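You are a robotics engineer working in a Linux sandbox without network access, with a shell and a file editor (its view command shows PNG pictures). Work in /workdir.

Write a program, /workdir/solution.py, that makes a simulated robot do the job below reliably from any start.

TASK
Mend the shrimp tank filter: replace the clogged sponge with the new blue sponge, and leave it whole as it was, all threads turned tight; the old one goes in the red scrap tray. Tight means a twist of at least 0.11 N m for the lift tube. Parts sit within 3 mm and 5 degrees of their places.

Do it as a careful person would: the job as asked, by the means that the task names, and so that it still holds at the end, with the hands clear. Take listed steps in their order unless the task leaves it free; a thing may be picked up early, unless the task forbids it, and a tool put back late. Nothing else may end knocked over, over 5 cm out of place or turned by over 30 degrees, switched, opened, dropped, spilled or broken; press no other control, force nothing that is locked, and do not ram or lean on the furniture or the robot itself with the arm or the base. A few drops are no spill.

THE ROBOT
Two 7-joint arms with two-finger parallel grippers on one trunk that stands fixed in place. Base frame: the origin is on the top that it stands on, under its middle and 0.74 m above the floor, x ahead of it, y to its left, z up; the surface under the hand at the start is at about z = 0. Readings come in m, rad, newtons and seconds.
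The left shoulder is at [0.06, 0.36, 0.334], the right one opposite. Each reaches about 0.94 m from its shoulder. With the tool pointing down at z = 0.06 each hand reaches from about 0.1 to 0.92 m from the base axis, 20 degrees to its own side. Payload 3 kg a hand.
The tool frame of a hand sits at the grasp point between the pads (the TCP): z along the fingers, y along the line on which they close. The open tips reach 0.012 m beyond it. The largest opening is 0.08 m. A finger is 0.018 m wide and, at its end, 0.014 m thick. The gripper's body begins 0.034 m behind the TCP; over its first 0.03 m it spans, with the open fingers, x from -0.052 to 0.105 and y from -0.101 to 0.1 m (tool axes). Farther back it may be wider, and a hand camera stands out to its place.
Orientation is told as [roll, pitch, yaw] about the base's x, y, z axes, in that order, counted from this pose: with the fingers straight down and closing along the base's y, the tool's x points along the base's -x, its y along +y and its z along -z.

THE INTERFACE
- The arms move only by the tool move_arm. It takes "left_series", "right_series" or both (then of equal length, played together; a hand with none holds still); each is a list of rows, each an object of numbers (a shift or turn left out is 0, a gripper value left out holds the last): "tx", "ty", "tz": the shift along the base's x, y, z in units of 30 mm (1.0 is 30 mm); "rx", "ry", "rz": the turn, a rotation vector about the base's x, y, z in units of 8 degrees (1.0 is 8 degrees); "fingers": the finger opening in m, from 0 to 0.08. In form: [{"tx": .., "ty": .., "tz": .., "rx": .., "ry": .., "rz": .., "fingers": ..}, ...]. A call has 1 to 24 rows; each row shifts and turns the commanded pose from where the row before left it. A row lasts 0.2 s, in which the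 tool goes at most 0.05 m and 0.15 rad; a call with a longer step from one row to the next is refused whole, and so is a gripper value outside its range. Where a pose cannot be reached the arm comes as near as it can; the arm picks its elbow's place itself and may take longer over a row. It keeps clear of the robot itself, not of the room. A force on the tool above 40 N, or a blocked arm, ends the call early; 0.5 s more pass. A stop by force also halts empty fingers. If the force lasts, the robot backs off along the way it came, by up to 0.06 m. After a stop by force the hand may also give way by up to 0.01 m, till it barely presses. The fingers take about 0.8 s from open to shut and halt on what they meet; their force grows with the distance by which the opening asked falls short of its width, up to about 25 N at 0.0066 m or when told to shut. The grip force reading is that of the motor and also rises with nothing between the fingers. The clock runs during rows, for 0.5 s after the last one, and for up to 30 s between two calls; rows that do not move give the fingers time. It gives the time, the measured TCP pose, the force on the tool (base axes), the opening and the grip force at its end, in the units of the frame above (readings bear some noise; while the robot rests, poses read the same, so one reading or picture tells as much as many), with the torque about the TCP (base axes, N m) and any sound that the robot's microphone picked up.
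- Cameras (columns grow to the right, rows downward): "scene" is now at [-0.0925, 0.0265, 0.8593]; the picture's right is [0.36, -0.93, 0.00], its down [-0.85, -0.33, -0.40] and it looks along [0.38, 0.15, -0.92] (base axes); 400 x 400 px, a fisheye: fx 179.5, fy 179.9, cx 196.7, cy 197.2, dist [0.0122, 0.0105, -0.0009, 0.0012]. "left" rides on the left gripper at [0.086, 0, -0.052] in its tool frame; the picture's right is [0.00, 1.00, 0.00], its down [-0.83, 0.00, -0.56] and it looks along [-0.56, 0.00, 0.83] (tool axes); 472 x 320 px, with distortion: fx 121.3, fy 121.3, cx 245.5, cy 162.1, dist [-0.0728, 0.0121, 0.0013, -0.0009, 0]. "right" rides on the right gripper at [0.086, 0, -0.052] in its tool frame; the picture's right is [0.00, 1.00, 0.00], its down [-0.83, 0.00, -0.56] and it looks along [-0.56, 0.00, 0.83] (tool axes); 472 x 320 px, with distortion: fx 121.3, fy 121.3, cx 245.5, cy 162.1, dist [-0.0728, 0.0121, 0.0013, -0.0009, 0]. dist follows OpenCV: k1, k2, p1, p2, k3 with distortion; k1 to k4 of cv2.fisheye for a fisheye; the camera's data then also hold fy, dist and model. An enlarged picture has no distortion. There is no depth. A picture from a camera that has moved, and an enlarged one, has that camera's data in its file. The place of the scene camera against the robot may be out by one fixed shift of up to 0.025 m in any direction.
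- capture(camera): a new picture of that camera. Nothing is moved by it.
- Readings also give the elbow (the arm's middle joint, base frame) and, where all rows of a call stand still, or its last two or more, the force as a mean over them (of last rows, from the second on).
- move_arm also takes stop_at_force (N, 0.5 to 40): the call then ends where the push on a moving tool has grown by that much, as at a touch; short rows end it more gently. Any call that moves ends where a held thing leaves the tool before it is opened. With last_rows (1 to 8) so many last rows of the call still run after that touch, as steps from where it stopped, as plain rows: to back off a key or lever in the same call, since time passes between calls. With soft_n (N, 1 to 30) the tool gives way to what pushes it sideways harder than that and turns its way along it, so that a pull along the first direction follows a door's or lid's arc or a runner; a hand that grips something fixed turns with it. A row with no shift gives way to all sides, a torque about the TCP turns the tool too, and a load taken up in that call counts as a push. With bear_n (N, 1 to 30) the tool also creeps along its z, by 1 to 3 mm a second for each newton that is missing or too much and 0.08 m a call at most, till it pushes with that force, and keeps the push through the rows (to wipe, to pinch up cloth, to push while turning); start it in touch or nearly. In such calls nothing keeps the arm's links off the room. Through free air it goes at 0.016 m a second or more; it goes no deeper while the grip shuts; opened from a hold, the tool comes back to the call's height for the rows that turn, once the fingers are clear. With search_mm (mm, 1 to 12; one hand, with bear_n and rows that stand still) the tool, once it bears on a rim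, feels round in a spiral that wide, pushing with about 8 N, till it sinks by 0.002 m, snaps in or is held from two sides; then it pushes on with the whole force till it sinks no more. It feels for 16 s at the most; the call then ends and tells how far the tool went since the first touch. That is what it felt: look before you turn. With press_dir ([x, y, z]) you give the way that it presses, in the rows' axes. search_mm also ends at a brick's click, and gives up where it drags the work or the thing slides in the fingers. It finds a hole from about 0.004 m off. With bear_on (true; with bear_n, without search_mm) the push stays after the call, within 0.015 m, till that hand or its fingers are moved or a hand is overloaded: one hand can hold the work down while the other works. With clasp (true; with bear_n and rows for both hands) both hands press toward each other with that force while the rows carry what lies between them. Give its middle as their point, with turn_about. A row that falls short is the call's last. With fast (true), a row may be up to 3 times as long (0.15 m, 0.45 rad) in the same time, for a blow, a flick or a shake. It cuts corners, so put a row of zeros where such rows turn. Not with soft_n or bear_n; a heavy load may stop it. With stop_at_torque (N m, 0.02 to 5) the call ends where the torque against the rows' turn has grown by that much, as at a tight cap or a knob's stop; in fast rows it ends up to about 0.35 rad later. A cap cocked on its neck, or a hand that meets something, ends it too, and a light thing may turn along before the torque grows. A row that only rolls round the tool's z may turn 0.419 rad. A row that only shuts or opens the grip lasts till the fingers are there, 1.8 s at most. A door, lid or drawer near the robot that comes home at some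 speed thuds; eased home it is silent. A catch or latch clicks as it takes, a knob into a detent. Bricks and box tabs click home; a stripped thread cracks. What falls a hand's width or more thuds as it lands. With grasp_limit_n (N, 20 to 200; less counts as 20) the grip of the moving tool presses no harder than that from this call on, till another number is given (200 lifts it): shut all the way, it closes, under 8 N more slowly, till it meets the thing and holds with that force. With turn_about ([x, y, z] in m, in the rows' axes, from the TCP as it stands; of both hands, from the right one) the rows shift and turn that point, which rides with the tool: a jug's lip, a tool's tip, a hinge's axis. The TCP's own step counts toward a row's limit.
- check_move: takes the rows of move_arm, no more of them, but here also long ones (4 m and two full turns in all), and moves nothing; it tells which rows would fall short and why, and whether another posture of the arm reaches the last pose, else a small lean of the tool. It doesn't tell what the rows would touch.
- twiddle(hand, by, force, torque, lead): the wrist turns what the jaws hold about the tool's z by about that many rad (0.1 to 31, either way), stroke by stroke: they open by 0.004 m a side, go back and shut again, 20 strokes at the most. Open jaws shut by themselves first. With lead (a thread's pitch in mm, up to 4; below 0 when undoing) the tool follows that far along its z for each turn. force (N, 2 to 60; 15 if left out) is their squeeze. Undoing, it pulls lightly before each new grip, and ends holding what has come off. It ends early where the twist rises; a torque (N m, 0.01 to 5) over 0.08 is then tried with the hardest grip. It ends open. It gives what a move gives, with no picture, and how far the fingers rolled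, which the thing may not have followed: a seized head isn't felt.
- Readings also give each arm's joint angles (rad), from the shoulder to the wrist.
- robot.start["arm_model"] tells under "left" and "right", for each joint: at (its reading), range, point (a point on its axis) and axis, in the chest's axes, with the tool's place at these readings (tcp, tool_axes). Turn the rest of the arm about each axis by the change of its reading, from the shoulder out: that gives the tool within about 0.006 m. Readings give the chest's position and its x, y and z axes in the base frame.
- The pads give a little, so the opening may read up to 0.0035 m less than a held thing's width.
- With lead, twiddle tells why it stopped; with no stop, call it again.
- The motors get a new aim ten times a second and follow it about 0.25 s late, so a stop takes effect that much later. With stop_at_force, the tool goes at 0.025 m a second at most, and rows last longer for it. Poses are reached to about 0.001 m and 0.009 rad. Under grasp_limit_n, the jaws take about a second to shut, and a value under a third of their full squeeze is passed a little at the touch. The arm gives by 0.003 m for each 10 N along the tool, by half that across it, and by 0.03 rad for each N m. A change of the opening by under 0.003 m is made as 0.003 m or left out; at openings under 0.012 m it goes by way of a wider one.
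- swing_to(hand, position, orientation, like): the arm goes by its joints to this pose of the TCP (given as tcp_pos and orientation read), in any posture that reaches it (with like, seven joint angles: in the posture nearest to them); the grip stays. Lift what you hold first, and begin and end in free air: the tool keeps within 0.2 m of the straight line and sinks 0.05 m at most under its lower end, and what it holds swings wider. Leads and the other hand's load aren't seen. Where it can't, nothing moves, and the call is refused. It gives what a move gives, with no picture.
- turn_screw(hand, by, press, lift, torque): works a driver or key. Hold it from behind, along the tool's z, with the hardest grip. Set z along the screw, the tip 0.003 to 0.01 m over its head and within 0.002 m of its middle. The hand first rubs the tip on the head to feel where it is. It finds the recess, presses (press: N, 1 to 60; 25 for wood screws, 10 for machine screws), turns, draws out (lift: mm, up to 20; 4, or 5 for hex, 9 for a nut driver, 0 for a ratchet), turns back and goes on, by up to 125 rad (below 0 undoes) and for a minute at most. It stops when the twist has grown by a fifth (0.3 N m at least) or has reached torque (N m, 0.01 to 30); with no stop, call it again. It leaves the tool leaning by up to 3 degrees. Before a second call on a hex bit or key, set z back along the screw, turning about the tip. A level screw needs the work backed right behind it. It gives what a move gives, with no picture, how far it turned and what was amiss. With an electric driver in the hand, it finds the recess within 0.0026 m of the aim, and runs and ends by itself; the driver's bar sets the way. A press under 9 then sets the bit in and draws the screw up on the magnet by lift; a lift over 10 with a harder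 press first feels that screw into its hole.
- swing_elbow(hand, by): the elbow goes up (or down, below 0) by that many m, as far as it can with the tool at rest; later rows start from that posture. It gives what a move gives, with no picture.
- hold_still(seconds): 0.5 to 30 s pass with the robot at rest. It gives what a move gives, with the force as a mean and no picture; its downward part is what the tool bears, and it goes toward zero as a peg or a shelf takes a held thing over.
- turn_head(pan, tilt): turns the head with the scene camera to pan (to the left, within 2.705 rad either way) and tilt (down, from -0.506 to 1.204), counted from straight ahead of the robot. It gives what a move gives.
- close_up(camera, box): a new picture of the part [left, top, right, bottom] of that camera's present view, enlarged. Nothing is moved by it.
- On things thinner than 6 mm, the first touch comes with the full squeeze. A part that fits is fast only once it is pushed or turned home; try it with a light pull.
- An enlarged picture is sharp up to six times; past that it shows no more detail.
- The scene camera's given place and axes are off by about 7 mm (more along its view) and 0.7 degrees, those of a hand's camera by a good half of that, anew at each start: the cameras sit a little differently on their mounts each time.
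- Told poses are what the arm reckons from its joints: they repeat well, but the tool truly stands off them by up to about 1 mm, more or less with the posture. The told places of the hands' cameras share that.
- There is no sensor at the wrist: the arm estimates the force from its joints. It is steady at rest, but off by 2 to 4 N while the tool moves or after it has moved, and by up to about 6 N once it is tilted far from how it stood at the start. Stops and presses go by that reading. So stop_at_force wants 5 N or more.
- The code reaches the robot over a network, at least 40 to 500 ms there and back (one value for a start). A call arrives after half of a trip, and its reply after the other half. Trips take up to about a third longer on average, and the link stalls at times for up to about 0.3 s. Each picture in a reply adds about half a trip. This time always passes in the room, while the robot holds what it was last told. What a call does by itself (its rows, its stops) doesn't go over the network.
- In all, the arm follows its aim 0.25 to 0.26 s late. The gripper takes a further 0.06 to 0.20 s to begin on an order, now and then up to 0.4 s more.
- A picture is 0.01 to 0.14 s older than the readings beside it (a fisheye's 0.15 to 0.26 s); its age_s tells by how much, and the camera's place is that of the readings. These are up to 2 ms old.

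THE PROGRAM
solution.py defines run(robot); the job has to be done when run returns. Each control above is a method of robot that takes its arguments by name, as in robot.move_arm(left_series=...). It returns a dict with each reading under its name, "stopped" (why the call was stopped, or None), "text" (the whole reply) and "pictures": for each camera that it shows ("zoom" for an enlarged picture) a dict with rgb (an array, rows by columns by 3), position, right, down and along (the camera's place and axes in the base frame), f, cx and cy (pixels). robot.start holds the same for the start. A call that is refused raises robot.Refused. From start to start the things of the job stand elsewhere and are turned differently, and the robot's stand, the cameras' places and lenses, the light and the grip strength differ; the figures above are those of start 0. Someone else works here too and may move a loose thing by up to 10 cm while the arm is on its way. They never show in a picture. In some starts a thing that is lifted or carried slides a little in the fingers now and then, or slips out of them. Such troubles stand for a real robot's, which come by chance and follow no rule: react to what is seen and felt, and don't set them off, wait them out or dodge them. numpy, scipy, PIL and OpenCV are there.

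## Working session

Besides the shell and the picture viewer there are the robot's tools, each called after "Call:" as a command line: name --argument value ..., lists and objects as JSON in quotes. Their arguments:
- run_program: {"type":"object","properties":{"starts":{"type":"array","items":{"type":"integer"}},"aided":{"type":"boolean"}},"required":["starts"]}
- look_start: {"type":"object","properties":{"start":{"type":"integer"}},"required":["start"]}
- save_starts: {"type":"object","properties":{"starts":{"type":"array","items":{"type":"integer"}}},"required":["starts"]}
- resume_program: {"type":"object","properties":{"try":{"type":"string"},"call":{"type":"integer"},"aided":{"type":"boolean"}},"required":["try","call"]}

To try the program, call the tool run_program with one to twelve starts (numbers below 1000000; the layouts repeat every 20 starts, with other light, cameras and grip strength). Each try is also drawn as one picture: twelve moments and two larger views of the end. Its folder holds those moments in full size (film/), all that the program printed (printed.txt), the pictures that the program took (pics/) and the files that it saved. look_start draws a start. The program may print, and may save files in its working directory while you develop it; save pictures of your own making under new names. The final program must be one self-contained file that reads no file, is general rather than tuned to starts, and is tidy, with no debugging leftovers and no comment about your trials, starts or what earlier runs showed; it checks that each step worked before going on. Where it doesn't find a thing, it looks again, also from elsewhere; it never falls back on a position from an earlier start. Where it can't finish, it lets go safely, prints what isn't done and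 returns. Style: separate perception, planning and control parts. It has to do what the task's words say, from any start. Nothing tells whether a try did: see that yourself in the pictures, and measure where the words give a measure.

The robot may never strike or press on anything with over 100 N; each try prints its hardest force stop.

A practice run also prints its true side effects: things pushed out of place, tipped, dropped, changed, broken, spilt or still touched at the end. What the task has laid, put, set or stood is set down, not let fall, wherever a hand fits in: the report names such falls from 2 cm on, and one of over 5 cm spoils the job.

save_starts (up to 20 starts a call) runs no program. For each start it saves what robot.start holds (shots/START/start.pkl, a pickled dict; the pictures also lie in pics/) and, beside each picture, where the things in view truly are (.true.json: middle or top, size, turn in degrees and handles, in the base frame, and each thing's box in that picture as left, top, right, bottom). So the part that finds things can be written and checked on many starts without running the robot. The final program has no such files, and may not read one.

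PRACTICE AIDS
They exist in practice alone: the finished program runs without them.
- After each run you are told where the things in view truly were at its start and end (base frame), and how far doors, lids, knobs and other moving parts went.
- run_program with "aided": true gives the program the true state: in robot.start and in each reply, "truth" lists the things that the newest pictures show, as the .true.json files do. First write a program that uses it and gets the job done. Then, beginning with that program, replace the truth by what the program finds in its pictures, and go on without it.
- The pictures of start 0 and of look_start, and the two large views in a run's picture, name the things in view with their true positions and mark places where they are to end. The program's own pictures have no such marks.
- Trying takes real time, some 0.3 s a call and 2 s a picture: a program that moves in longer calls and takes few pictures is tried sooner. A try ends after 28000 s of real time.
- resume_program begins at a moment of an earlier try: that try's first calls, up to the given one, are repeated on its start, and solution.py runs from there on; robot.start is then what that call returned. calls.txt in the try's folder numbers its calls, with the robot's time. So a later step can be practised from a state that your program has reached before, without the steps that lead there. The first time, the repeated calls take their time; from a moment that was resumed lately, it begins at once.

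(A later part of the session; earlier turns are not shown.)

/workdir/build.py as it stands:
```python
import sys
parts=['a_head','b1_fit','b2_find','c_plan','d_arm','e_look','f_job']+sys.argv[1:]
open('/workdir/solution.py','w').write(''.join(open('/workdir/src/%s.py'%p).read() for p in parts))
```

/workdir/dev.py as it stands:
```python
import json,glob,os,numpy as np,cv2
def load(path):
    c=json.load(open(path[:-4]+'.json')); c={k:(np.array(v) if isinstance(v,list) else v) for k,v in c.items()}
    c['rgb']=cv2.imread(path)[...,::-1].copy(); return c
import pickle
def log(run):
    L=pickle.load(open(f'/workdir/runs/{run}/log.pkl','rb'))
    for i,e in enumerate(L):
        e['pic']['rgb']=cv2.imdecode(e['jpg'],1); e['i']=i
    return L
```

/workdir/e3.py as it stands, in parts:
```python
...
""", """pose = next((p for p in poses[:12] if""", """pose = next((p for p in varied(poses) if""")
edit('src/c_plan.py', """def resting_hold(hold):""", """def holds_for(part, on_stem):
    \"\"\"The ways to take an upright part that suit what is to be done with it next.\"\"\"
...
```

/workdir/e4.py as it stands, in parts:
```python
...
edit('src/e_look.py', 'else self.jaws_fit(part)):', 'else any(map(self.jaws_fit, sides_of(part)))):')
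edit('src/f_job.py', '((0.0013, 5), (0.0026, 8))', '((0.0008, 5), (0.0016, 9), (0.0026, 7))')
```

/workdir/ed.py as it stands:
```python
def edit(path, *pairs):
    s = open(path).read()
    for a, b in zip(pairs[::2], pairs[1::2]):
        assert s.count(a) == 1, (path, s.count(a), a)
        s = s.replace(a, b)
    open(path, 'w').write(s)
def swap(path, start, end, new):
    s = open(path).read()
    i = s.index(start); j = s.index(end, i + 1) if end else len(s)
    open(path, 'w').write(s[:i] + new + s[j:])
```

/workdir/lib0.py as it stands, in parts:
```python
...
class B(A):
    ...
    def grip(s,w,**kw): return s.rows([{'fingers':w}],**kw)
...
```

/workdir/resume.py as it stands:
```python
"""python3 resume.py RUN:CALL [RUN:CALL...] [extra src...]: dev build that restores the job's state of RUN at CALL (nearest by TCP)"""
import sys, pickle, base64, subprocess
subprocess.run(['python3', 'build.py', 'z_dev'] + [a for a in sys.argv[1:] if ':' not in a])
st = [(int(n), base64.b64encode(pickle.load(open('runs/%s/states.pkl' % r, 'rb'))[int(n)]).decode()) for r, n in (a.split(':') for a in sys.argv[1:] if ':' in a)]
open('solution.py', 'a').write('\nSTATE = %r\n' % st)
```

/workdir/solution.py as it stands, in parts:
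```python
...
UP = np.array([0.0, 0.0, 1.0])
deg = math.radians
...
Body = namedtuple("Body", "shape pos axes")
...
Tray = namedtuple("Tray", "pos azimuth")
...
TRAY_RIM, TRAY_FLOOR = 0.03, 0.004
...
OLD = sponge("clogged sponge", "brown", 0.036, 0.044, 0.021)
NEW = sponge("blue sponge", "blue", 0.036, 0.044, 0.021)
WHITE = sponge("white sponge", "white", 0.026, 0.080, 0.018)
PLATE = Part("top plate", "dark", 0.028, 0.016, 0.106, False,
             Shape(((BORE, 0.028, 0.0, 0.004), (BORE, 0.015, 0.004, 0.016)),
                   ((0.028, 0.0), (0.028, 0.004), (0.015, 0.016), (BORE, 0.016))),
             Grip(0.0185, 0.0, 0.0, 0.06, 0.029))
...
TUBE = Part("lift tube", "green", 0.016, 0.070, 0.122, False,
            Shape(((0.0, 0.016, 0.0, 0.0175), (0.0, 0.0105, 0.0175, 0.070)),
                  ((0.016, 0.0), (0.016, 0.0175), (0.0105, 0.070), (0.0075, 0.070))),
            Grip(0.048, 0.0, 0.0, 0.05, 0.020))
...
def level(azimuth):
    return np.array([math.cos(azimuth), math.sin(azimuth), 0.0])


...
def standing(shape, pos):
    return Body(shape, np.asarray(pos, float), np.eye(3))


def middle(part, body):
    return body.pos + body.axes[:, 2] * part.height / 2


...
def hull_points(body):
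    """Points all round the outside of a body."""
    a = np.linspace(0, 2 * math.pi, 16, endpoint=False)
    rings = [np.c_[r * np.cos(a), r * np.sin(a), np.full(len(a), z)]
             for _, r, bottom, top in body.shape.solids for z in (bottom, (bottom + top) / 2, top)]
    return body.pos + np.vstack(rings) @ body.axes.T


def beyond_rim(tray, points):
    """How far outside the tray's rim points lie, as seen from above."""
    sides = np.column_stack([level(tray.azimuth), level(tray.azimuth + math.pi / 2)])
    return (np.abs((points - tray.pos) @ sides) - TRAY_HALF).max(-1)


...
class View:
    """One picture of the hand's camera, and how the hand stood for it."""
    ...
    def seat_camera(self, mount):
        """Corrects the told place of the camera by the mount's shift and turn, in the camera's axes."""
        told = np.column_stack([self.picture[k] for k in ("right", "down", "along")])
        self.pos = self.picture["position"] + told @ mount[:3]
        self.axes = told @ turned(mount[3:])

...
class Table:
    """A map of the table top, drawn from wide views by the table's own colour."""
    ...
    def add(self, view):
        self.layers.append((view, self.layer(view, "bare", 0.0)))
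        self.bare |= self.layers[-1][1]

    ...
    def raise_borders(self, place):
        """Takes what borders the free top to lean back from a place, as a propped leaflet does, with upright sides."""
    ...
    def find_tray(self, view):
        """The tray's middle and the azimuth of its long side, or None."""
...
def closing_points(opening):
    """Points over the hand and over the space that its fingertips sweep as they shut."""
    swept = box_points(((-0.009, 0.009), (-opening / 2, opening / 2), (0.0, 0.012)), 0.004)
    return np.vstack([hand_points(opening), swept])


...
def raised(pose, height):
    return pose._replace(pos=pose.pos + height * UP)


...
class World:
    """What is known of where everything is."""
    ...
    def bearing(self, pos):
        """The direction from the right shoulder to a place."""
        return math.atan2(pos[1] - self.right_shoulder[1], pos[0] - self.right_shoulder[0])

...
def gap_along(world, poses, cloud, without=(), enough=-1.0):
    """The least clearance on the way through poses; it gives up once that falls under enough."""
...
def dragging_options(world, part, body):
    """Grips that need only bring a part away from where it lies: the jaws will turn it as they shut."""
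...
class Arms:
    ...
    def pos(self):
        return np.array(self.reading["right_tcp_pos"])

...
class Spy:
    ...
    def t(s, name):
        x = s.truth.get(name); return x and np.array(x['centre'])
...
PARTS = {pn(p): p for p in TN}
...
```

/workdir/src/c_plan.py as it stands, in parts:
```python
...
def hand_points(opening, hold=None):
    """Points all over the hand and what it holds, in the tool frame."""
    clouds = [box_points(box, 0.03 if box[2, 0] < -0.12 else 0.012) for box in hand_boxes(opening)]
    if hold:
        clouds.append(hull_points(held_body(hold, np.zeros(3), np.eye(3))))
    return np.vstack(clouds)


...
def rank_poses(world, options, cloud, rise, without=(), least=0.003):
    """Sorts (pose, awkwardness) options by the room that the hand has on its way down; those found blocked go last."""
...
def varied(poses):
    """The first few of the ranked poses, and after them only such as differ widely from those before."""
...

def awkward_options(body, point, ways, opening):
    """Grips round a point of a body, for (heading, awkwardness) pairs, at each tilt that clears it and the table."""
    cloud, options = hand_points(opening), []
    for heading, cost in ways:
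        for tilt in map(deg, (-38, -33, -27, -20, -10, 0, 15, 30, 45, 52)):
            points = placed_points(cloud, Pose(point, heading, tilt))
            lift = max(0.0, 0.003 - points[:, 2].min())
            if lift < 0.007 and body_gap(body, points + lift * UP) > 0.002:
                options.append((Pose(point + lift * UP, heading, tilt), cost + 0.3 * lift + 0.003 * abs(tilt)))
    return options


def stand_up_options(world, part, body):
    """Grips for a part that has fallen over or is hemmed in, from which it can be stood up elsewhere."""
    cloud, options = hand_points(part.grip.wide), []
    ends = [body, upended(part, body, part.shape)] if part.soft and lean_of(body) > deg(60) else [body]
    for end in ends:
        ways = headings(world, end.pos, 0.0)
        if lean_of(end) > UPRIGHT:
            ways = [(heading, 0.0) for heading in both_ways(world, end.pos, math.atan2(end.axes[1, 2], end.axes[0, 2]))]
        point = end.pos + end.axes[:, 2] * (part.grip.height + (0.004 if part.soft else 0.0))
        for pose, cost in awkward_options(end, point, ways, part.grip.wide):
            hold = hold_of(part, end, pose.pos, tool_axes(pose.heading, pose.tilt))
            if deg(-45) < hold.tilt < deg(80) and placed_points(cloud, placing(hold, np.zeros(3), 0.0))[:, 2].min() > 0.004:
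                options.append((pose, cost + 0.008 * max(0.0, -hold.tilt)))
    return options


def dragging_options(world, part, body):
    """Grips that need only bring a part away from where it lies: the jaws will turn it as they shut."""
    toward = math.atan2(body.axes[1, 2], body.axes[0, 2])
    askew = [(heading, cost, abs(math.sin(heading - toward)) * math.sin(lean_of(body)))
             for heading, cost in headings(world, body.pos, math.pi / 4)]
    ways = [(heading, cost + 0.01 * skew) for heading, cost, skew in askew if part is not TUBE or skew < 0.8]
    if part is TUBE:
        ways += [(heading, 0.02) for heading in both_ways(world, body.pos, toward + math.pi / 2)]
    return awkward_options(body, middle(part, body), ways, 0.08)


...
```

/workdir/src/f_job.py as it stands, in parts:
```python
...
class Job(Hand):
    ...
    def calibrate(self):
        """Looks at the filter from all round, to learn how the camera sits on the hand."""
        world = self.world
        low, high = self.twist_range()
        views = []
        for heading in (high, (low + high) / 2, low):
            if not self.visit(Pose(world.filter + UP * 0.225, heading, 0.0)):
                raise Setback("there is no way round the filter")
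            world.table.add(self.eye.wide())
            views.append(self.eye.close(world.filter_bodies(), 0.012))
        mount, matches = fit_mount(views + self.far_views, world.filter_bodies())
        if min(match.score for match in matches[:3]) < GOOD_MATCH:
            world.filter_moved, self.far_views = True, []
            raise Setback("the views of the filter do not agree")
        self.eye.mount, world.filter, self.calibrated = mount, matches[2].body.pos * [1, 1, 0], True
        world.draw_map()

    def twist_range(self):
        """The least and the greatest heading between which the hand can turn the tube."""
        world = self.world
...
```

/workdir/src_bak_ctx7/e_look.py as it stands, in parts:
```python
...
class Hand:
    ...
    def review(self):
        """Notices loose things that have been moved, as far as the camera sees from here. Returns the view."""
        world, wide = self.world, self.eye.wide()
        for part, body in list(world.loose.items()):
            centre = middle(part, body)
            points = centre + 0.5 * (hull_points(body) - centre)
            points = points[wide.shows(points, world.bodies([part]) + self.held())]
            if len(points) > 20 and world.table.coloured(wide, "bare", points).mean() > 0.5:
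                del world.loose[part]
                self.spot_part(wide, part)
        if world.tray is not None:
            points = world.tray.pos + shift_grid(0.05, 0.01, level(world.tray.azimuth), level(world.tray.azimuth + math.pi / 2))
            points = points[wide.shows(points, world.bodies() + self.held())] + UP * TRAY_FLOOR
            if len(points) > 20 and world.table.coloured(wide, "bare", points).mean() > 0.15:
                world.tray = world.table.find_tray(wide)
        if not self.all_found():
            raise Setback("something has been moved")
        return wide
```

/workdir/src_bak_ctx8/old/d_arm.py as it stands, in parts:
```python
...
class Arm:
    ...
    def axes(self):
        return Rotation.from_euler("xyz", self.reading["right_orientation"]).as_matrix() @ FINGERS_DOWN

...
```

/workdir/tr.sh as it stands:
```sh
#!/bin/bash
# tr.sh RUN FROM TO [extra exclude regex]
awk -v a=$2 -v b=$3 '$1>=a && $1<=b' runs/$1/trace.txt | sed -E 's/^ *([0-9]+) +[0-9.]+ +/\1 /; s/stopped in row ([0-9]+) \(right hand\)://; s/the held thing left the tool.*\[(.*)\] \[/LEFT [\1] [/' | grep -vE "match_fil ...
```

```bash
cd /workdir && ./tr.sh 034_start69 244 262 | head -20; cat > t_plan3.py <<'E'
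import pickle, zlib, time
from solution import *
st = pickle.loads(zlib.decompress(pickle.load(open('runs/032_start66/states.pkl','rb'))[446]))
w = World(st['start']); vars(w).update(st['w']); w.tray = Tray(*st['tray']); w.stack=[NEW,WHITE,PLATE]; w.table.room = st['room']/1000; w.table.raise_borders(w.filter)
w.loose={PARTS[n]:Body(PARTS[n].shape,*v) for n,v in st['loose'].items()}
b=w.loose[TUBE]; np.set_printoptions(precision=4)
print(w.tray, b.pos, b.axes[:,2], beyond_rim(w.tray, np.array([b.pos, b.pos+b.axes[:,2]*.07])))
o=dragging_options(w,TUBE,b)
for p,c in o:
    if c>0.019: print(round(math.degrees(p.heading-w.bearing(p.pos))), round(math.degrees(p.tilt)), p.pos, '%.4f'%gap_along(w,[p,raised(p,.05)],closing_points(.08),(TUBE,)))
E
python3 t_plan3.py
```

```text
245 == take clogged sponge 
245 approach None
245 == drag_clear
245 approach None
245 == take blue sponge 
247 approach rel 120 tilt 45 at [350.2 122.4  21. ]
250 match_part blue sponge score 0.96 err [ 0.6  1.3 -0. ] tilt 0/0
255 match_part blue sponge score 0.93 err [ 0.7  0.7 -0. ] tilt 0/0
258 check_hold blue sponge d[-0.5  0.  -1.3] tilt 45.1 op 0.0464 f1.0 err [ 0.4  0.4 -0.7] tilt 0/1
260 check_hold blue sponge d[-0.5  0.  -1.5] tilt 45.1 op 0.0464 f1.0 err [ 0.6  0.4 -0.8] tilt 0/0
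260 == mount blue sponge
Tray(pos=array([ 0.4085, -0.0355,  0.    ]), azimuth=2.356194490192345) [ 0.3178 -0.0136  0.0191] [ 0.4742  0.8709 -0.129 ] [0.0096 0.0293]
319 -33 [0.3344 0.0169 0.0207] -0.0024
319 -27 [0.3344 0.0169 0.0178] -0.0024
319 -20 [0.3344 0.0169 0.0174] -0.0024
319 30 [0.3344 0.0169 0.0179] -0.0024
319 45 [0.3344 0.0169 0.0178] -0.0025
319 52 [0.3344 0.0169 0.0175] -0.0024
97 -33 [0.3344 0.0169 0.0207] -0.0025
97 -27 [0.3344 0.0169 0.0178] -0.0025
97 -20 [0.3344 0.0169 0.0174] -0.0024
97 -10 [0.3344 0.0169 0.0164] -0.0024
97 0 [0.3344 0.0169 0.015 ] -0.0024
97 15 [0.3344 0.0169 0.0169] -0.0023
97 30 [0.3344 0.0169 0.0179] -0.0064
97 45 [0.3344 0.0169 0.0178] -0.0146
97 52 [0.3344 0.0169 0.0175] -0.0160
277 -33 [0.3344 0.0169 0.0207] -0.0169
277 -27 [0.3344 0.0169 0.0178] -0.0160
277 -20 [0.3344 0.0169 0.0174] -0.0085
277 -10 [0.3344 0.0169 0.0164] -0.0025
277 0 [0.3344 0.0169 0.015 ] -0.0024
277 15 [0.3344 0.0169 0.0169] -0.0022
277 30 [0.3344 0.0169 0.0179] -0.0022
277 45 [0.3344 0.0169 0.0178] -0.0025
277 52 [0.3344 0.0169 0.0175] -0.0022
```

View /workdir/runs/034_start69/film.png

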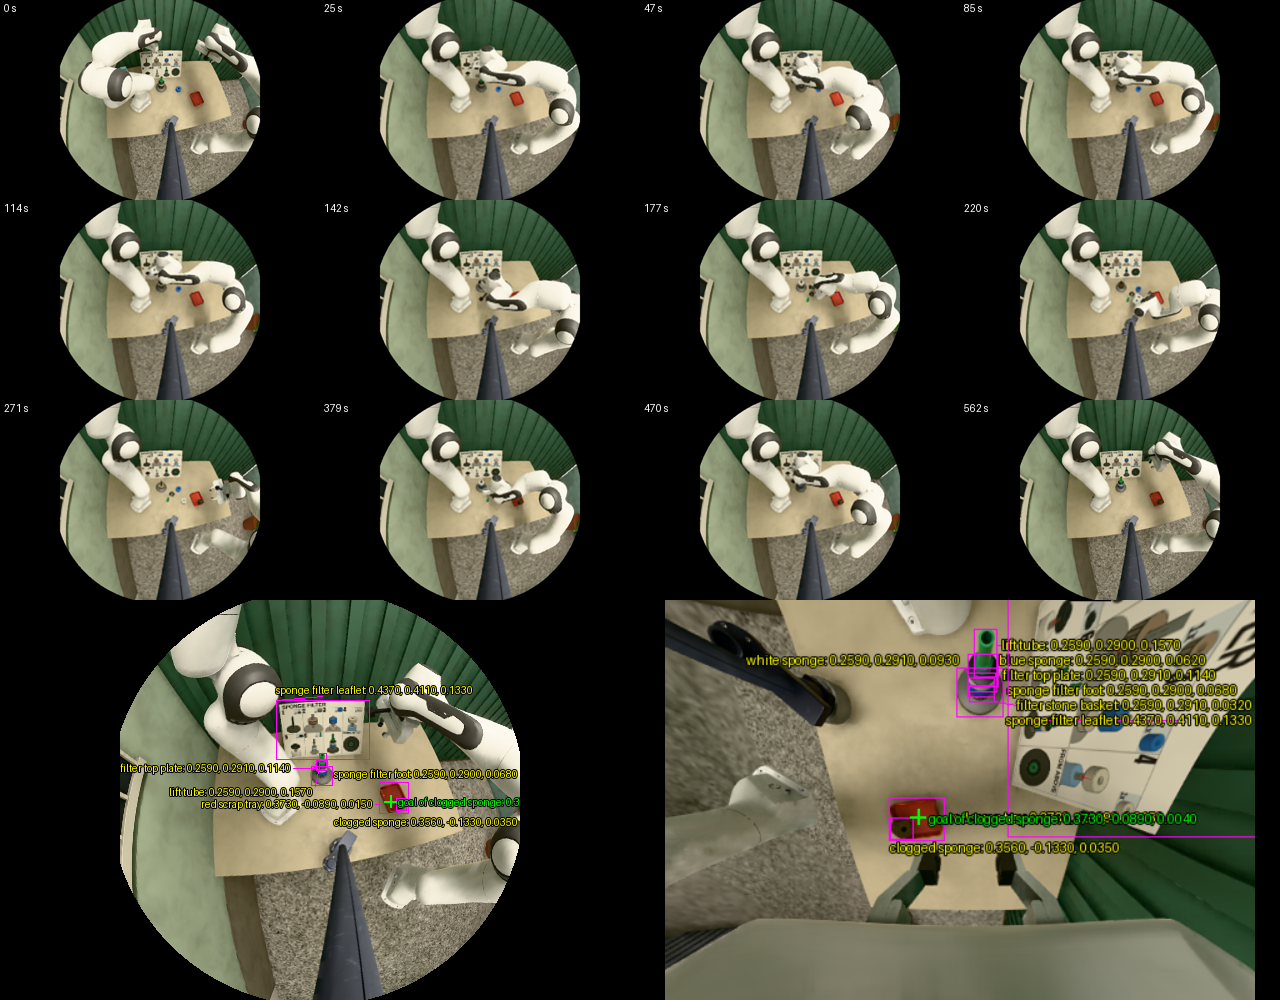

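```bash
cd /workdir && cat > t_tray2.py <<'E'
import glob, pickle, zlib
from dev import *
from solution import *
for run in sorted(glob.glob('runs/027_*')+glob.glob('runs/032_*')):
    run=run[5:]; L=log(run); T=Table(); m=L[-1]['mount']; t=next(e['truth']['red scrap tray'] for e in L if 'red scrap tray' in e['truth'])
    W=[View(e['pic'],e['pos'],e['axes'],e['opening'],m) for e in L if e['pic'].get('dist') is not None and e['tag'] in('survey','calibrate')]
    for v in W: T.add(v)
    F=[T.find_tray(v) for v in W]
    G=[f for f in F if f]
    print(run,' '.join('-' if f is None else '(%d,%d,%d)'%(*np.round(1000*(f.pos-t['centre'])[:2]),round((math.degrees(f.azimuth)-t['yaw']+90)%180-90)) for f in F), 'med', np.round(1000*(np.median([f.pos for f in G],0)-t['centre'])[:2]))
E
python3 t_tray2.py
```

```text
027_start55 (-1,1,-1) (1,-1,-1) (1,-1,-1) (2,3,-1) (2,0,-1) (-2,2,1) med [1. 0.]
027_start57 (-2,-1,1) (-1,-2,0) - - (1,-1,0) (-2,0,1) med [-2. -1.]
027_start58 (-3,0,-1) (-1,-1,0) (-1,-1,-1) (0,1,-1) - (-4,-1,-2) med [-1. -1.]
027_start59 (-2,2,-1) (0,-1,-1) (1,-1,0) (0,4,0) - - med [-0.  1.]
027_start60 (-1,0,0) (1,-2,0) (0,-1,0) (0,1,0) - (-2,-2,0) med [-0. -1.]
027_start61 (-3,1,1) (-1,-2,1) (-1,-1,0) (1,1,1) - (-3,0,0) med [-1.  0.]
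027_start62 (-3,0,0) (-1,-2,-1) (-1,-3,-1) (0,1,-1) - - med [-1. -1.]
027_start63 (0,0,-1) (1,-2,0) (-1,-2,0) (2,1,0) - (-2,0,0) med [ 0. -0.]
032_start64 (-3,1,0) (-1,-2,0) (-1,-3,0) (0,2,0) - - med [-1. -1.]
032_start65 (-2,2,1) (0,-2,1) (1,-2,1) (-1,3,1) - - med [-1.  0.]
032_start66 (0,0,1) (0,-2,-1) (0,-2,0) (1,1,1) - - med [ 0. -1.]
032_start67 (-2,1,0) (0,-2,0) (0,-1,1) (1,1,0) - - med [ 0. -0.]
032_start68 (-2,0,1) (1,-3,0) - - - (-2,-2,0) med [-2. -2.]
032_start69 (-2,4,-1) (0,1,0) (0,0,0) (-1,9,-1) - (-4,4,-1) med [-1.  4.]
032_start70 (-3,0,0) (-1,-2,1) (0,-3,0) (0,1,0) - - med [-1. -1.]
032_start71 (-2,1,1) (-1,-1,1) (-1,-1,1) (-1,5,1) - (-3,2,0) med [-1.  1.]
```

```bash
cd /workdir && python3 - <<'E'
from ed import edit, swap
edit('src/f_job.py',
'''        self.eye.mount, world.filter, self.calibrated = mount, matches[2].body.pos * [1, 1, 0], True
''','''        self.eye.mount, world.filter, self.calibrated = mount, matches[2].body.pos * [1, 1, 0], True
        for wide, _ in world.table.layers[::-1]:
            wide.seat_camera(mount)
            world.tray = world.table.find_tray(wide) or world.tray
''')
edit('src/c_plan.py',
'''def awkward_options(body, point, ways, opening):
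    """Grips round a point of a body, for (heading, awkwardness) pairs, at each tilt that clears it and the table."""
    cloud, options = hand_points(opening), []
    for heading, cost in ways:
''','''def awkward_options(body, ways, opening):
    """Grips round a body, for each (point, heading, awkwardness), at each tilt that clears the body and the table."""
    cloud, options = hand_points(opening), []
    for point, heading, cost in ways:
''',
'''        for pose, cost in awkward_options(end, point, ways, part.grip.wide):
''','''        for pose, cost in awkward_options(end, [(point, *way) for way in ways], part.grip.wide):
''',
'''    return awkward_options(body, middle(part, body), ways, 0.08)
''','''    centre = middle(part, body)
    crown = np.r_[centre[:2], hull_points(body)[:, 2].max() + 0.003]
    grips = [(centre + aside * level(heading), heading, cost + abs(aside)) for heading, cost in ways
             for aside in (0.0, -0.006, 0.006)]
    grips += [(crown, heading, cost + 0.025) for heading, cost in ways if crown[2] > TRAY_RIM]
    return awkward_options(body, grips, 0.08)
''')
E
python3 build.py z_dev && cat > t_plan3.py <<'E'
import pickle, zlib, time
from solution import *
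def load(run,n):
    st = pickle.loads(zlib.decompress(pickle.load(open(f'runs/{run}/states.pkl','rb'))[n]))
    w = World(st['start']); vars(w).update(st['w']); w.tray = Tray(*st['tray']); w.stack=[PARTS[n] for n in st['stack']]; w.table.room = st['room']/1000; w.table.raise_borders(w.filter)
    w.loose={PARTS[n]:Body(PARTS[n].shape,*v) for n,v in st['loose'].items()}; return w
def show(w,part):
    b=w.loose[part]; t=time.time(); o=dragging_options(w,part,b); ps=rank_poses(w,o,closing_points(.08),.05,(part,))
    return '%d/%d %.0fs %s'%(len(ps),len(o),time.time()-t,[(round(math.degrees(p.heading-w.bearing(p.pos))),round(math.degrees(p.tilt)),round(p.pos[2]*1000)) for p in varied(ps)[:4]])
w=load('032_start66',446); print(show(w,TUBE)); w.tray=Tray(np.array([.41,-.043,0]),deg(-46)); print(show(w,TUBE))
w=load('032_start69',244); w.tray=Tray(np.array([.374,-.089,0]),deg(54)); print(show(w,OLD))
a,b=level(w.tray.azimuth),level(w.tray.azimuth+math.pi/2)
for part in (OLD,WHITE,PLATE):
  for d in ((.036,.026),(.036,0),(0,.026),(0,0),(.1,0)):
    w.loose={part:standing(part.shape,w.tray.pos+a*d[0]+b*d[1]+UP*.004*(d[0]<.05))}; print(part.name,d,show(w,part))
E
python3 t_plan3.py
```

```text
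0/617 1s []
10/617 1s [(97, 0, 15), (277, 0, 15), (97, -10, 16), (277, -10, 16)]
290/965 2s [(39, 0, 67), (39, -10, 67), (49, 0, 67), (39, 15, 67)]
clogged sponge (0.036, 0.026) 0/986 1s []
clogged sponge (0.036, 0) 9/986 1s [(40, -38, 42), (170, -20, 42), (170, -27, 42), (170, 30, 42)]
clogged sponge (0, 0.026) 94/986 1s [(100, 0, 42), (90, 0, 42), (100, -10, 42), (100, 15, 42)]
clogged sponge (0, 0) 248/986 1s [(140, 0, 22), (140, -10, 22), (69, 15, 22), (71, -10, 22)]
clogged sponge (0.1, 0) 106/1015 1s [(190, 0, 18), (190, 15, 18), (190, 0, 18), (190, -10, 18)]
white sponge (0.036, 0.026) 0/1044 1s []
white sponge (0.036, 0) 0/1044 1s []
white sponge (0, 0.026) 54/1044 1s [(100, 0, 32), (90, 0, 32), (110, 0, 32), (90, -10, 32)]
white sponge (0, 0) 166/1044 1s [(140, 0, 17), (140, -10, 17), (320, 0, 17), (320, -10, 17)]
white sponge (0.1, 0) 62/696 0s [(190, 0, 15), (190, 15, 17), (190, 0, 15), (190, -10, 16)]
top plate (0.036, 0.026) 0/696 0s []
top plate (0.036, 0) 0/696 0s []
top plate (0, 0.026) 0/696 0s []
top plate (0, 0) 4/696 0s [(140, 0, 15), (140, -10, 16), (320, 0, 15), (320, -10, 16)]
top plate (0.1, 0) 0/0 0s []
```

```bash
cd /workdir && python3 - <<'E'
from ed import edit, swap
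edit('src/c_plan.py',
'''    crown = np.r_[centre[:2], hull_points(body)[:, 2].max() + 0.003]
''','',
'''    grips += [(crown, heading, cost + 0.025) for heading, cost in ways if crown[2] > TRAY_RIM]
''','''    if hull_points(body)[:, 2].max() > TRAY_RIM + 0.008:
        grips += [(np.r_[centre[:2], TRAY_RIM + 0.016], heading, cost + 0.025) for heading, cost in ways]
''')
E
cat > src/x_fix.py <<'E'


def PREPARE(spy, job):
    job.eye.wide(); t = spy.truth['red scrap tray']; job.world.tray = Tray(np.array(t['centre']) * [1, 1, 0], deg(t['yaw']))
E
python3 build.py z_dev && python3 t_plan3.py | head -6; python3 resume.py 032_start66:446 032_start69:244 x_fix && python3 -c "import solution"
```

```text
0/447 0s []
7/447 0s [(97, 0, 15), (277, 0, 15), (97, -10, 16), (277, -10, 16)]
29/965 1s [(39, 0, 46), (49, 0, 46), (189, 0, 46), (199, 0, 46)]
clogged sponge (0.036, 0.026) 29/986 1s [(70, 0, 46), (80, 0, 46), (60, 0, 46), (90, 0, 46)]
clogged sponge (0.036, 0) 52/986 1s [(70, 0, 46), (80, 0, 46), (60, 0, 46), (90, 0, 46)]
clogged sponge (0, 0.026) 132/986 1s [(100, 0, 46), (90, 0, 46), (90, -10, 46), (100, -10, 46)]
```

Call:
resume_program --try "032_start66" --call 446 --aided true

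```text
start 66: the program ran to its end; ended at 762 s after 217 calls; force stops 0; side effects: none; picture: runs/035_start66/film.png
truly, at the start (base frame, m): sponge filter foot middle [0.17, 0.21, 0.068], turned 22.0 degrees; filter stone basket middle [0.17, 0.21, 0.032], turned 22.0 degrees; blue sponge middle [0.266, 0.066, 0.018], turned 84.0 degrees; white sponge middle [0.17, 0.21, 0.093], turned 22.0 degrees; filter top plate middle [0.17, 0.21, 0.114], turned 22.0 degrees; lift tube middle [0.17, 0.21, 0.157], turned 22.0 degrees; clogged sponge middle [0.17, 0.21, 0.062], turned 22.0 degrees; filter scrap top [0.41, -0.043, 0.004], turned -46.0 degrees; sponge filter leaflet middle [0.262, 0.446, 0.133], turned -56.0 degrees; red scrap tray middle [0.41, -0.043, 0.015], turned -46.0 degrees
truly, at the end (base frame, m): sponge filter foot middle [0.173, 0.205, 0.068], turned 19.0 degrees; filter stone basket middle [0.173, 0.204, 0.032], turned 19.0 degrees; blue sponge middle [0.173, 0.205, 0.062], turned 89.0 degrees; white sponge middle [0.173, 0.205, 0.093], turned 19.0 degrees; filter top plate middle [0.173, 0.204, 0.114], turned 70.0 degrees; lift tube middle [0.173, 0.205, 0.157], turned 171.0 degrees; clogged sponge middle [0.408, -0.034, 0.022], turned 9.0 degrees; filter scrap top [0.41, -0.043, 0.004], turned -46.0 degrees; red scrap tray middle [0.41, -0.043, 0.015], turned -46.0 degrees
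undone [] |
```

Call:
resume_program --try "032_start69" --call 244 --aided true

```text
start 69: the program ran to its end; ended at 707 s after 372 calls; force stops 0; side effects: none; picture: runs/036_start69/film.png
truly, at the start (base frame, m): sponge filter foot middle [0.262, 0.288, 0.068], turned -70.0 degrees; filter stone basket middle [0.262, 0.288, 0.032], turned -70.0 degrees; blue sponge middle [0.344, 0.126, 0.018], turned 167.0 degrees; white sponge middle [0.262, 0.288, 0.093], turned -70.0 degrees; filter top plate middle [0.262, 0.288, 0.114], turned -70.0 degrees; lift tube middle [0.262, 0.288, 0.157], turned -70.0 degrees; clogged sponge middle [0.262, 0.288, 0.062], turned -70.0 degrees; filter scrap top [0.374, -0.089, 0.004], turned 54.0 degrees; sponge filter leaflet middle [0.437, 0.411, 0.133], turned -50.0 degrees; water test box middle [0.177, 0.757, 0.05], turned -50.0 degrees; red scrap tray middle [0.374, -0.089, 0.015], turned 54.0 degrees
truly, at the end (base frame, m): sponge filter foot middle [0.26, 0.28, 0.068], turned -81.0 degrees; filter stone basket middle [0.259, 0.28, 0.032], turned -79.0 degrees; blue sponge middle [0.26, 0.281, 0.062], turned 121.0 degrees; white sponge middle [0.259, 0.281, 0.093], turned -81.0 degrees; filter top plate middle [0.259, 0.28, 0.114], turned -178.0 degrees; lift tube middle [0.26, 0.28, 0.157], turned -151.0 degrees; clogged sponge middle [0.372, -0.086, 0.022], turned -32.0 degrees; filter scrap top [0.369, -0.094, 0.004], turned 55.0 degrees; sponge filter leaflet middle [0.437, 0.411, 0.133], turned -50.0 degrees; red scrap tray middle [0.369, -0.094, 0.015], turned 55.0 degrees
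undone [] | mount@335:the blue sponge is not in its place
```

```bash
cd /workdir && ./tr.sh 035_start66 446 520 | head -30; echo; ./tr.sh 036_start69 244 400 | head -60
```

```text
448 == take lift tube 
448 approach None
448 == drag_clear
450 approach rel 97 tilt 0 at [329.1  19.7  15. ]
453 match_part lift tube score 0.80 err [-0.2  0.3  0.6] tilt 98/96
457 match_part lift tube score 0.76 err [-1.1  0.3  1.1] tilt 97/96
463 approach rel 90 tilt 0 at [230.  60.  17.]
467 == search 
472 match_part lift tube score 0.76 err [ 0.  -0.1 -0.4] tilt 96/96
472 == take lift tube 
476 approach rel 359 tilt -20 at [238.2  72.7  17.4]
479 match_part lift tube score 0.83 err [ 0.3 -0.9 -0.5] tilt 96/96
484 match_part lift tube score 0.81 err [ 0.4 -0.5  0.1] tilt 96/96
488 check_hold lift tube d[-44.2   0.   32.2] tilt 75.9 op 0.0197 f32.7 err [ 0.4 -0.2  0.5] tilt 96/96
489 check_hold lift tube d[-44.1   0.   32.2] tilt 75.9 op 0.0197 f32.7 err [ 0.5 -0.1  0.4] tilt 96/96
489 == park lift tube
494 approach rel 150 tilt 76 at [233.6  62.8  46.6]
496 check_hold lift tube d[-43.7   0.   30. ] tilt 74.0 op 0.0197 f32.9 err [ 0.2 -1.2 -0.1] tilt 2/1
499 STOP move_arm {'stop_at_force': 6}  the force on the tool changed by as muc [0.2351, 0.0627, 0.0478] [-2.3, -1.4, 1.5]
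503 match_part lift tube score 0.88 err [ 1. -0.  0.] tilt 0/0
503 == take lift tube 
506 approach rel 90 tilt 0 at [234.  61.  48.]
509 match_part lift tube score 0.88 err [ 0.4 -0.2  0. ] tilt 0/0
514 match_part lift tube score 0.82 err [ 1.5 -0.5  0. ] tilt 0/0
517 check_hold lift tube d[-0.   0.   1.7] tilt 0.0 op 0.0208 f32.9 err [0.8 0.1 0.8] tilt 0/1
518 check_hold lift tube d[-0.2  0.   1.5] tilt 0.0 op 0.0208 f32.9 err [1.  0.  0.6] tilt 0/1
518 == mount lift tube

246 == take clogged sponge 
246 approach None
246 == drag_clear
248 approach rel 39 tilt 0 at [ 356.8 -133.3   46. ]
251 match_part clogged sponge score 0.83 err [ 1.  -2.  -0.6] tilt 45/45
255 match_part clogged sponge score 0.81 err [ 0.6 -2.3 -0.6] tilt 46/45
260 approach rel 90 tilt 0 at [464.8  75.3  42.9]
264 == search 
269 match_part clogged sponge score 0.91 err [ 1.2 -0.4 -0. ] tilt 0/0
269 == take clogged sponge 
271 approach rel 90 tilt 0 at [483.2  56.6  21. ]
274 match_part clogged sponge score 0.87 err [ 0.9 -0.4 -0. ] tilt 0/0
279 match_part clogged sponge score 0.70 err [ 0.7 -0.5 -0. ] tilt 0/0
282 check_hold clogged sponge d[11.  0.  3.] tilt -0.2 op 0.0464 f1.9 err [ 1.5 -3.3 -1.4] tilt 0/0
284 check_hold clogged sponge d[11.4  0.   2.8] tilt -0.2 op 0.0464 f2.4 err [ 2.3 -3.3 -1.9] tilt 0/0
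284 == scrap clogged sponge
288 approach rel 90 tilt 0 at [371.2 -86.9  27. ]
290 check_hold clogged sponge d[10.7  0.   3.8] tilt -0.2 op 0.0464 f2.7 err [ 1.3 -3.1 -0.3] tilt 0/0
297 match_part clogged sponge score 0.85 err [ 0.5 -0.7 -0. ] tilt 0/0
297 == take blue sponge 
299 approach rel 120 tilt 45 at [350.2 122.4  21. ]
302 match_part blue sponge score 0.90 err [ 0.6 -0.1 -0. ] tilt 0/0
306 match_part blue sponge score 0.76 err [ 1.2 -1.2 -0. ] tilt 0/0
309 check_hold blue sponge d[-1.2  0.  -2.4] tilt 45.1 op 0.0464 f1.2 err [ 0.8 -1.4 -2.8] tilt 0/0
311 check_hold blue sponge d[-1.   0.  -2.6] tilt 45.1 op 0.0464 f1.2 err [ 0.8 -1.7 -2.7] tilt 0/0
311 == mount blue sponge
316 check_hold blue sponge d[-1.   0.  -2.7] tilt 45.1 op 0.0464 f1.1 err [ 1.6 -0.8 -3.2] tilt 0/0
318 check_filter ferr [ 1.9 -1. ] y-70
323 check_hold blue sponge d[-1.1  0.  -2.4] tilt 45.1 op 0.0464 f1.9 err [ 1.4 -0.9 -2.9] tilt 0/0
326 check_hold blue sponge d[-1.   0.  -2.5] tilt 45.1 op 0.0464 f1.5 err [ 1.  -0.7 -3.4] tilt 0/0
326 feel_down [0. 0. 0.]
331 lead_down [[0.262, 0.288, 0.062] y132 t0] op 0.0512 f1.8 z 0.0672
335 !! Setback('the blue sponge is not in its place')
335 == back_off 
338 == search 
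360 == take white sponge 
363 approach rel 300 tilt 45 at [264.   15.6  18. ]
366 match_part white sponge score 0.96 err [ 0.5 -0.4 -0. ] tilt 0/0
371 match_part white sponge score 0.83 err [-0.5 -1.2 -0. ] tilt 0/0
374 check_hold white sponge d[-1.5  0.  -2.3] tilt 44.9 op 0.0468 f1.5 err [-0.1 -1.9 -2. ] tilt 0/1
376 check_hold white sponge d[-1.5  0.  -2.3] tilt 44.9 op 0.0468 f1.5 err [ 0.  -2.  -1.4] tilt 0/1
376 == mount white sponge
383 check_hold white sponge d[-1.4  0.  -3. ] tilt 44.9 op 0.0468 f1.7 err [ 1.6 -1.1 -2.8] tilt 0/1
385 check_filter ferr [ 1.8 -0.7] y-70
390 check_hold white sponge d[-1.7  0.  -2.5] tilt 44.9 op 0.0468 f1.7 err [ 1.3 -1.  -3.1] tilt 0/1
396 check_hold white sponge d[-1.6  0.  -3.1] tilt 44.9 op 0.0468 f1.9 err [ 1.5 -0.5 -2.9] tilt 0/1
396 feel_down [0. 0. 0.]
```

```bash
cd /workdir && awk '$1>=331 && $1<=360' runs/036_start69/trace.txt | cut -c1-140 | head -24; for r in runs/02[2-7]_* runs/032_*; do echo "${r#runs/} $(grep -E '^ *[0-9]+ +[0-9.]+ calibrate' $r/trace.txt | head -1 | sed -E 's/.*calibrate //; s/range.*//') | $(grep -m1 'check_hold white' $r/trace.txt | sed 's/.*err/err/')"; done | cut -c1-150
```

```text
 331  359.0  lead_down [[0.262, 0.288, 0.062] y132 t0] op 0.0512 f1.8 z 0.0672
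 335  363.1   match_on_stem blue sponge score 0.87 z 0.0406 err [ 1.7 -0.4 -3.4] tilt 0/0
 335  363.1   match_on_stem blue sponge score 0.31 z 0.1152 err [ 1.6  0.1 71.2] tilt 0/0
 335  363.1   match_on_stem blue sponge score 0.29 z 0.1260 err [-0.6  1.4 82. ] tilt 0/0
 335  363.1  !! Setback('the blue sponge is not in its place')
 335  363.1 PRINT Setback: the blue sponge is not in its place.
 335  363.1 == back_off 
 338  366.3 == search 
 343  367.4   match_on_stem blue sponge score 0.90 z 0.0405 err [ 1.7  0.1 -3.5] tilt 0/0
 343  367.4   match_on_stem blue sponge score 0.37 z 0.1164 err [ 0.4 -0.1 72.4] tilt 0/0
 343  367.4   match_on_stem blue sponge score 0.37 z 0.1245 err [-0.4  1.  80.5] tilt 0/0
 347  370.6   match_on_stem blue sponge score 0.87 z 0.0405 err [ 1.8 -0.2 -3.5] tilt 0/0
 347  370.6   match_on_stem blue sponge score 0.07 z 0.1183 err [ 4.  -3.9 74.3] tilt 0/0
 347  370.6   match_on_stem blue sponge score 0.04 z 0.1261 err [ 0.3 -3.7 82.1] tilt 0/0
 351  374.7   match_on_stem blue sponge score 0.90 z 0.0408 err [ 1.6 -0.1 -3.2] tilt 0/0
 351  374.7   match_on_stem blue sponge score 0.02 z 0.1175 err [ 0.7  0.7 73.5] tilt 0/0
 351  374.7   match_on_stem blue sponge score -0.03 z 0.1267 err [ 4.  -1.8 82.7] tilt 0/0
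 355  378.8   match_on_stem blue sponge score 0.89 z 0.0406 err [ 1.4  0.4 -3.4] tilt 0/0
 355  378.8   match_on_stem blue sponge score -0.00 z 0.1235 err [ 0.3 -0.2 79.5] tilt 0/0
 355  378.8   match_on_stem blue sponge score 0.01 z 0.1320 err [ 2.8 -2.3 88. ] tilt 0/0
 360  386.8   match_on_stem blue sponge score 0.90 z 0.0421 err [ 1.7  0.9 -1.9] tilt 0/0
 360  386.8   match_on_stem blue sponge score -0.05 z 0.1163 err [ 1.7 -2.9 72.3] tilt 0/0
 360  386.8   match_on_stem blue sponge score -0.01 z 0.1321 err [ 2.1  0.4 88.1] tilt 0/0
 360  386.8 == take white sponge 
022_start42  | 
023_start40 [ 0.4 -0.4 -0.4] [0.1, -0.2, 0.4] ferr [ 0.1 -0.3] y25  | err [ 0.9 -0.3  0. ] tilt 0/0
023_start41 [-1.  -4.8 -4.2] [-0.19, 0.35, 0.33] ferr [ 0.  -0.4] y-27  | err [1.5 0.2 0.5] tilt 0/6
023_start44 [-3.7 -0.4  1.9] [-0.15, -0.18, -0.11] ferr [ 0.8 -0.3] y-38  | err [ 0.8 -0.2 -0.3] tilt 0/0
023_start45 [-1.4 -1.6 -3.8] [-0.48, -0.11, -0.18] ferr [-0.1 -0.4] y-34  | err [ 0.1 -0.  -0.6] tilt 0/1
023_start46 [ 0.3 -3.4  6.5] [-0.16, 0.07, 0.38] ferr [ 0.2 -0.3] y22  | 
023_start48 [ 1.7 -3.1 -1.2] [0.1, 0.07, 0.41] ferr [0.1 0.3] y11  | err [-0.2  0.   0.5] tilt 0/0
024_start44  | 
025_start44  | 
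026_start46 [ 0.3 -3.3  6.5] [-0.15, 0.07, 0.35] ferr [ 0.  -0.4] y22  | err [ 1.1  0.  -0.3] tilt 0/0
026_start47 [-2.1 -3.9  9.9] [-0.1, 0.19, -0.27] ferr [0.1 0. ] y-113  | err [-0.6 -0.4  0.2] tilt 0/0
026_start49 [-3.1  0.4  0.9] [0.01, -0.13, -0.01] ferr [0. 0.] y-70  | err [-0.5  0.5  1.1] tilt 0/0
026_start50 [-2.   0.4  5.5] [0.03, 0.25, 0.09] ferr [0.3 0.1] y-5  | err [ 0.9 -0.9 49.3] tilt 0/0
026_start51 [-0.8 -2.3  9.9] [-0.16, -0.24, -0.07] ferr [-0.1 -0.5] y-82  | err [ 0.  -0.4 -0.3] tilt 0/1
026_start52 [ 3.2  0.1 -5. ] [-0.36, 0.25, 0.13] ferr [-0.9 -0.2] y-52  | err [-0.7  0.5  1.1] tilt 0/1
026_start53 [  0.8   0.4 -11.2] [0.37, 0.39, -0.32] ferr [ 0.2 -0. ] y-25  | 
026_start54 [ 0.7 -0.1 -0. ] [-0.16, -0.0, 0.06] ferr [0.5 0.2] y-63  | err [0.3 0.7 1.8] tilt 0/0
027_start55 [-0.  -3.1  5.4] [0.14, 0.58, -0.48] ferr [0.5 1. ] y-90  | err [ 0.3  0.4 -0.2] tilt 0/1
027_start57 [-0.   3.5  2.1] [-0.16, 0.0, -0.02] ferr [-0.1 -0.1] y13  | err [-0.4 -0.2  1. ] tilt 0/1
027_start58 [-3.2  1.6  7.9] [-0.12, -0.05, -0.22] ferr [-0.2  0.5] y-20  | err [-0.2  0.6 -0.7] tilt 0/0
027_start59 [-0.9  5.4 -1.3] [-0.31, 0.41, -0.38] ferr [-0.3  1. ] y-56  | err [-0.  -0.2 -0.5] tilt 0/0
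027_start60 [  1.2  -1.6 -10.9] [0.11, 0.06, 0.09] ferr [ 0.2 -0.1] y25  | err [ 0.2 -0.7  0. ] tilt 0/0
027_start61 [2.5 0.5 3.9] [-0.06, 0.26, 0.32] ferr [-0.1  0. ] y-27  | err [0.6 0.3 0.7] tilt 0/0
027_start62 [ 1.2  0.4 -8.2] [-0.37, 0.69, -0.45] ferr [-0.8 -0.3] y-55  | err [-0.1 -0.5  0.1] tilt 0/1
027_start63 [ 0.9 -3.3  6.9] [-0.26, -0.16, 0.0] ferr [-0.3 -0.6] y-76  | err [-0.1 -0.3 -0.2] tilt 0/0
032_start64 [ 0.3  1.9 -7.9] [-0.03, 0.12, -0.43] ferr [-0.4 -0. ] y-38  | err [-0.4 -0.6 -0.4] tilt 0/1
032_start65 [-1.  -3.7  2.8] [0.18, 0.12, -0.09] ferr [ 0.5 -0.4] y-34  | err [ 0.7  0.  -1. ] tilt 0/1
032_start66 [-3.1  0.5 -1.5] [-0.47, -0.14, 0.06] ferr [ 0.5 -0.9] y22  | err [ 0.6 -0.7 -0.4] tilt 0/0
032_start67 [ 2.8 -1.6 -5.4] [-0.12, 0.46, 0.42] ferr [ 0.  -0.2] y-113  | err [0.3 0.  0. ] tilt 0/0
032_start68 [-2.5 -0.3  5.7] [-0.05, -0.03, 0.5] ferr [ 0.4 -0.5] y11  | err [ 0.9  0.4 -0.9] tilt 0/1
032_start69 [ 2.1 -1.4 -5.8] [0.4, 0.25, -0.4] ferr [0.5 0.7] y-70  | err [ 0.2 -0.1 -1.2] tilt 0/0
032_start70 [ 0.1  0.7 -5.5] [-0.54, 0.25, -0.02] ferr [ 0.  -0.1] y-5  | err [-0.1 -0.2  0.1] tilt 0/1
032_start71 [ 0.5 -2.9 -5.4] [0.16, -0.04, -0.28] ferr [ 0.1 -0.7] y-82  | err [ 0.3 -0.4 -1.5] tilt 0/0grep: runs/022_start42/trace.txt: No such file or directory
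grep: runs/022_start42/trace.txt: No such file or directory
```

```bash
cd /workdir && grep -h -E "check_filter|check_hold|match_part" runs/034_start69/trace.txt | sed -E 's/^ *([0-9]+) +[0-9.]+ +/\1 /; s/d\[.*err/err/' | cut -c1-70 | head -24 > a.txt; grep -h -E "check_filter|check_hold|match_part" runs/036_start69/trace.txt | sed -E 's/^ *([0-9]+) +[0-9.]+ +/\1 /; s/d\[.*err/err/' | cut -c1-70| tail -n +9 | head -24 > b.txt; paste a.txt b.txt; python3 - <<'E'
from dev import *
np.set_printoptions(precision=4,suppress=True)
for r in ('032_start69','034_start69','036_start69'):
    L=log(r); W=[e for e in L if e['pic'].get('dist') is not None]
    for e in (W[1],W[-1]):
        p=e['pic']; print(r,e['n'],(np.array(p['position'])-e['pos'])@e['axes'],np.array(p['along'])@e['axes'],p['f'],p['cx'],e['mount'])
E
```

```text
250 match_part blue sponge score 0.96 err [ 0.6  1.3 -0. ] tilt 0/0	297 match_part clogged sponge score 0.85 err [ 0.5 -0.7 -0. ] tilt 0/0
255 match_part blue sponge score 0.93 err [ 0.7  0.7 -0. ] tilt 0/0	302 match_part blue sponge score 0.90 err [ 0.6 -0.1 -0. ] tilt 0/0
258 check_hold blue sponge err [ 0.4  0.4 -0.7] tilt 0/1	306 match_part blue sponge score 0.76 err [ 1.2 -1.2 -0. ] tilt 0/0
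260 check_hold blue sponge err [ 0.6  0.4 -0.8] tilt 0/0	309 check_hold blue sponge err [ 0.8 -1.4 -2.8] tilt 0/0
265 check_hold blue sponge err [ 0.  -0.1 -0.3] tilt 0/0	311 check_hold blue sponge err [ 0.8 -1.7 -2.7] tilt 0/0
267 check_filter ferr [0.7 0.4] y-70	316 check_hold blue sponge err [ 1.6 -0.8 -3.2] tilt 0/0
272 check_hold blue sponge err [ 0.5  0.2 -0.5] tilt 0/0	318 check_filter ferr [ 1.9 -1. ] y-70
275 check_hold blue sponge err [ 0.7 -0.5 -0.3] tilt 0/0	323 check_hold blue sponge err [ 1.4 -0.9 -2.9] tilt 0/0
292 match_part white sponge score 0.96 err [-1.  -0.3 -0. ] tilt 0/0	326 check_hold blue sponge err [ 1.  -0.7 -3.4] tilt 0/0
296 match_part white sponge score 0.89 err [-1.2 -0.3 -0. ] tilt 0/0	366 match_part white sponge score 0.96 err [ 0.5 -0.4 -0. ] tilt 0/0
299 check_hold white sponge err [-1.2 -0.2 -0.7] tilt 0/0	371 match_part white sponge score 0.83 err [-0.5 -1.2 -0. ] tilt 0/0
301 check_hold white sponge err [-1.  -0.9 -0.7] tilt 0/0	374 check_hold white sponge err [-0.1 -1.9 -2. ] tilt 0/1
303 check_hold white sponge err [-1.5 -0.7 -1.2] tilt 0/0	376 check_hold white sponge err [ 0.  -2.  -1.4] tilt 0/1
310 check_hold white sponge err [ 0.2 -0.7 -1.7] tilt 0/1	383 check_hold white sponge err [ 1.6 -1.1 -2.8] tilt 0/1
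312 check_filter ferr [0.8 0.6] y-70	385 check_filter ferr [ 1.8 -0.7] y-70
317 check_hold white sponge err [ 0.8 -0.  -0.7] tilt 0/1	390 check_hold white sponge err [ 1.3 -1.  -3.1] tilt 0/1
320 check_hold white sponge err [ 0.1 -0.3 -0.4] tilt 0/1	396 check_hold white sponge err [ 1.5 -0.5 -2.9] tilt 0/1
336 match_part top plate score 0.89 err [0.2 0.2 0. ] tilt 0/0	413 match_part top plate score 0.86 err [ 1.3 -2.1 -0. ] tilt 0/0
340 match_part top plate score 0.90 err [0.4 0.1 0. ] tilt 0/0	418 match_part top plate score 0.86 err [ 1.1 -2.1 -0. ] tilt 0/0
344 check_hold top plate err [-0.2  0.7  0.5] tilt 0/0	422 check_hold top plate err [ 1.1 -0.9 -1.6] tilt 0/1
346 check_hold top plate err [-0.3 -0.1  0.4] tilt 0/0	424 check_hold top plate err [ 1.2 -0.9 -1.3] tilt 0/1
352 check_hold top plate err [-0.   0.3  0.5] tilt 0/0	430 check_hold top plate err [ 1.  -0.3 -1.6] tilt 0/0
354 check_filter ferr [0.2 0.4] y-71	432 check_filter ferr [0.4 0.3] y-70
357 check_hold top plate err [-0.3  0.8  0.7] tilt 0/0	435 check_hold top plate err [ 1.  -0.6 -1.6] tilt 0/0
032_start69 11 [ 0.0859  0.0002 -0.0521] [-0.563  -0.0003  0.8265] 121.3 245.5 [0. 0. 0. 0. 0. 0.]
032_start69 446 [ 0.0867 -0.0001 -0.0519] [-0.5615 -0.0005  0.8274] 121.3 245.5 [ 0.0021 -0.0014 -0.0058  0.0071  0.0043 -0.007 ]
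034_start69 266 [ 0.0863 -0.0001 -0.052 ] [-0.5617  0.001   0.8273] 121.3 245.5 [ 0.0021 -0.0014 -0.0058  0.0071  0.0043 -0.007 ]
034_start69 485 [ 0.0867  0.     -0.0514] [-0.5626  0.0007  0.8266] 121.3 245.5 [ 0.0021 -0.0014 -0.0058  0.0071  0.0043 -0.007 ]
036_start69 250 [ 0.0869  0.0001 -0.0523] [-0.5614 -0.0013  0.8276] 121.3 245.5 [ 0.0021 -0.0014 -0.0058  0.0071  0.0043 -0.007 ]
036_start69 615 [ 0.0863  0.0002 -0.0518] [-0.5622  0.0001  0.827 ] 121.3 245.5 [ 0.0021 -0.0014 -0.0058  0.0071  0.0043 -0.007 ]
```

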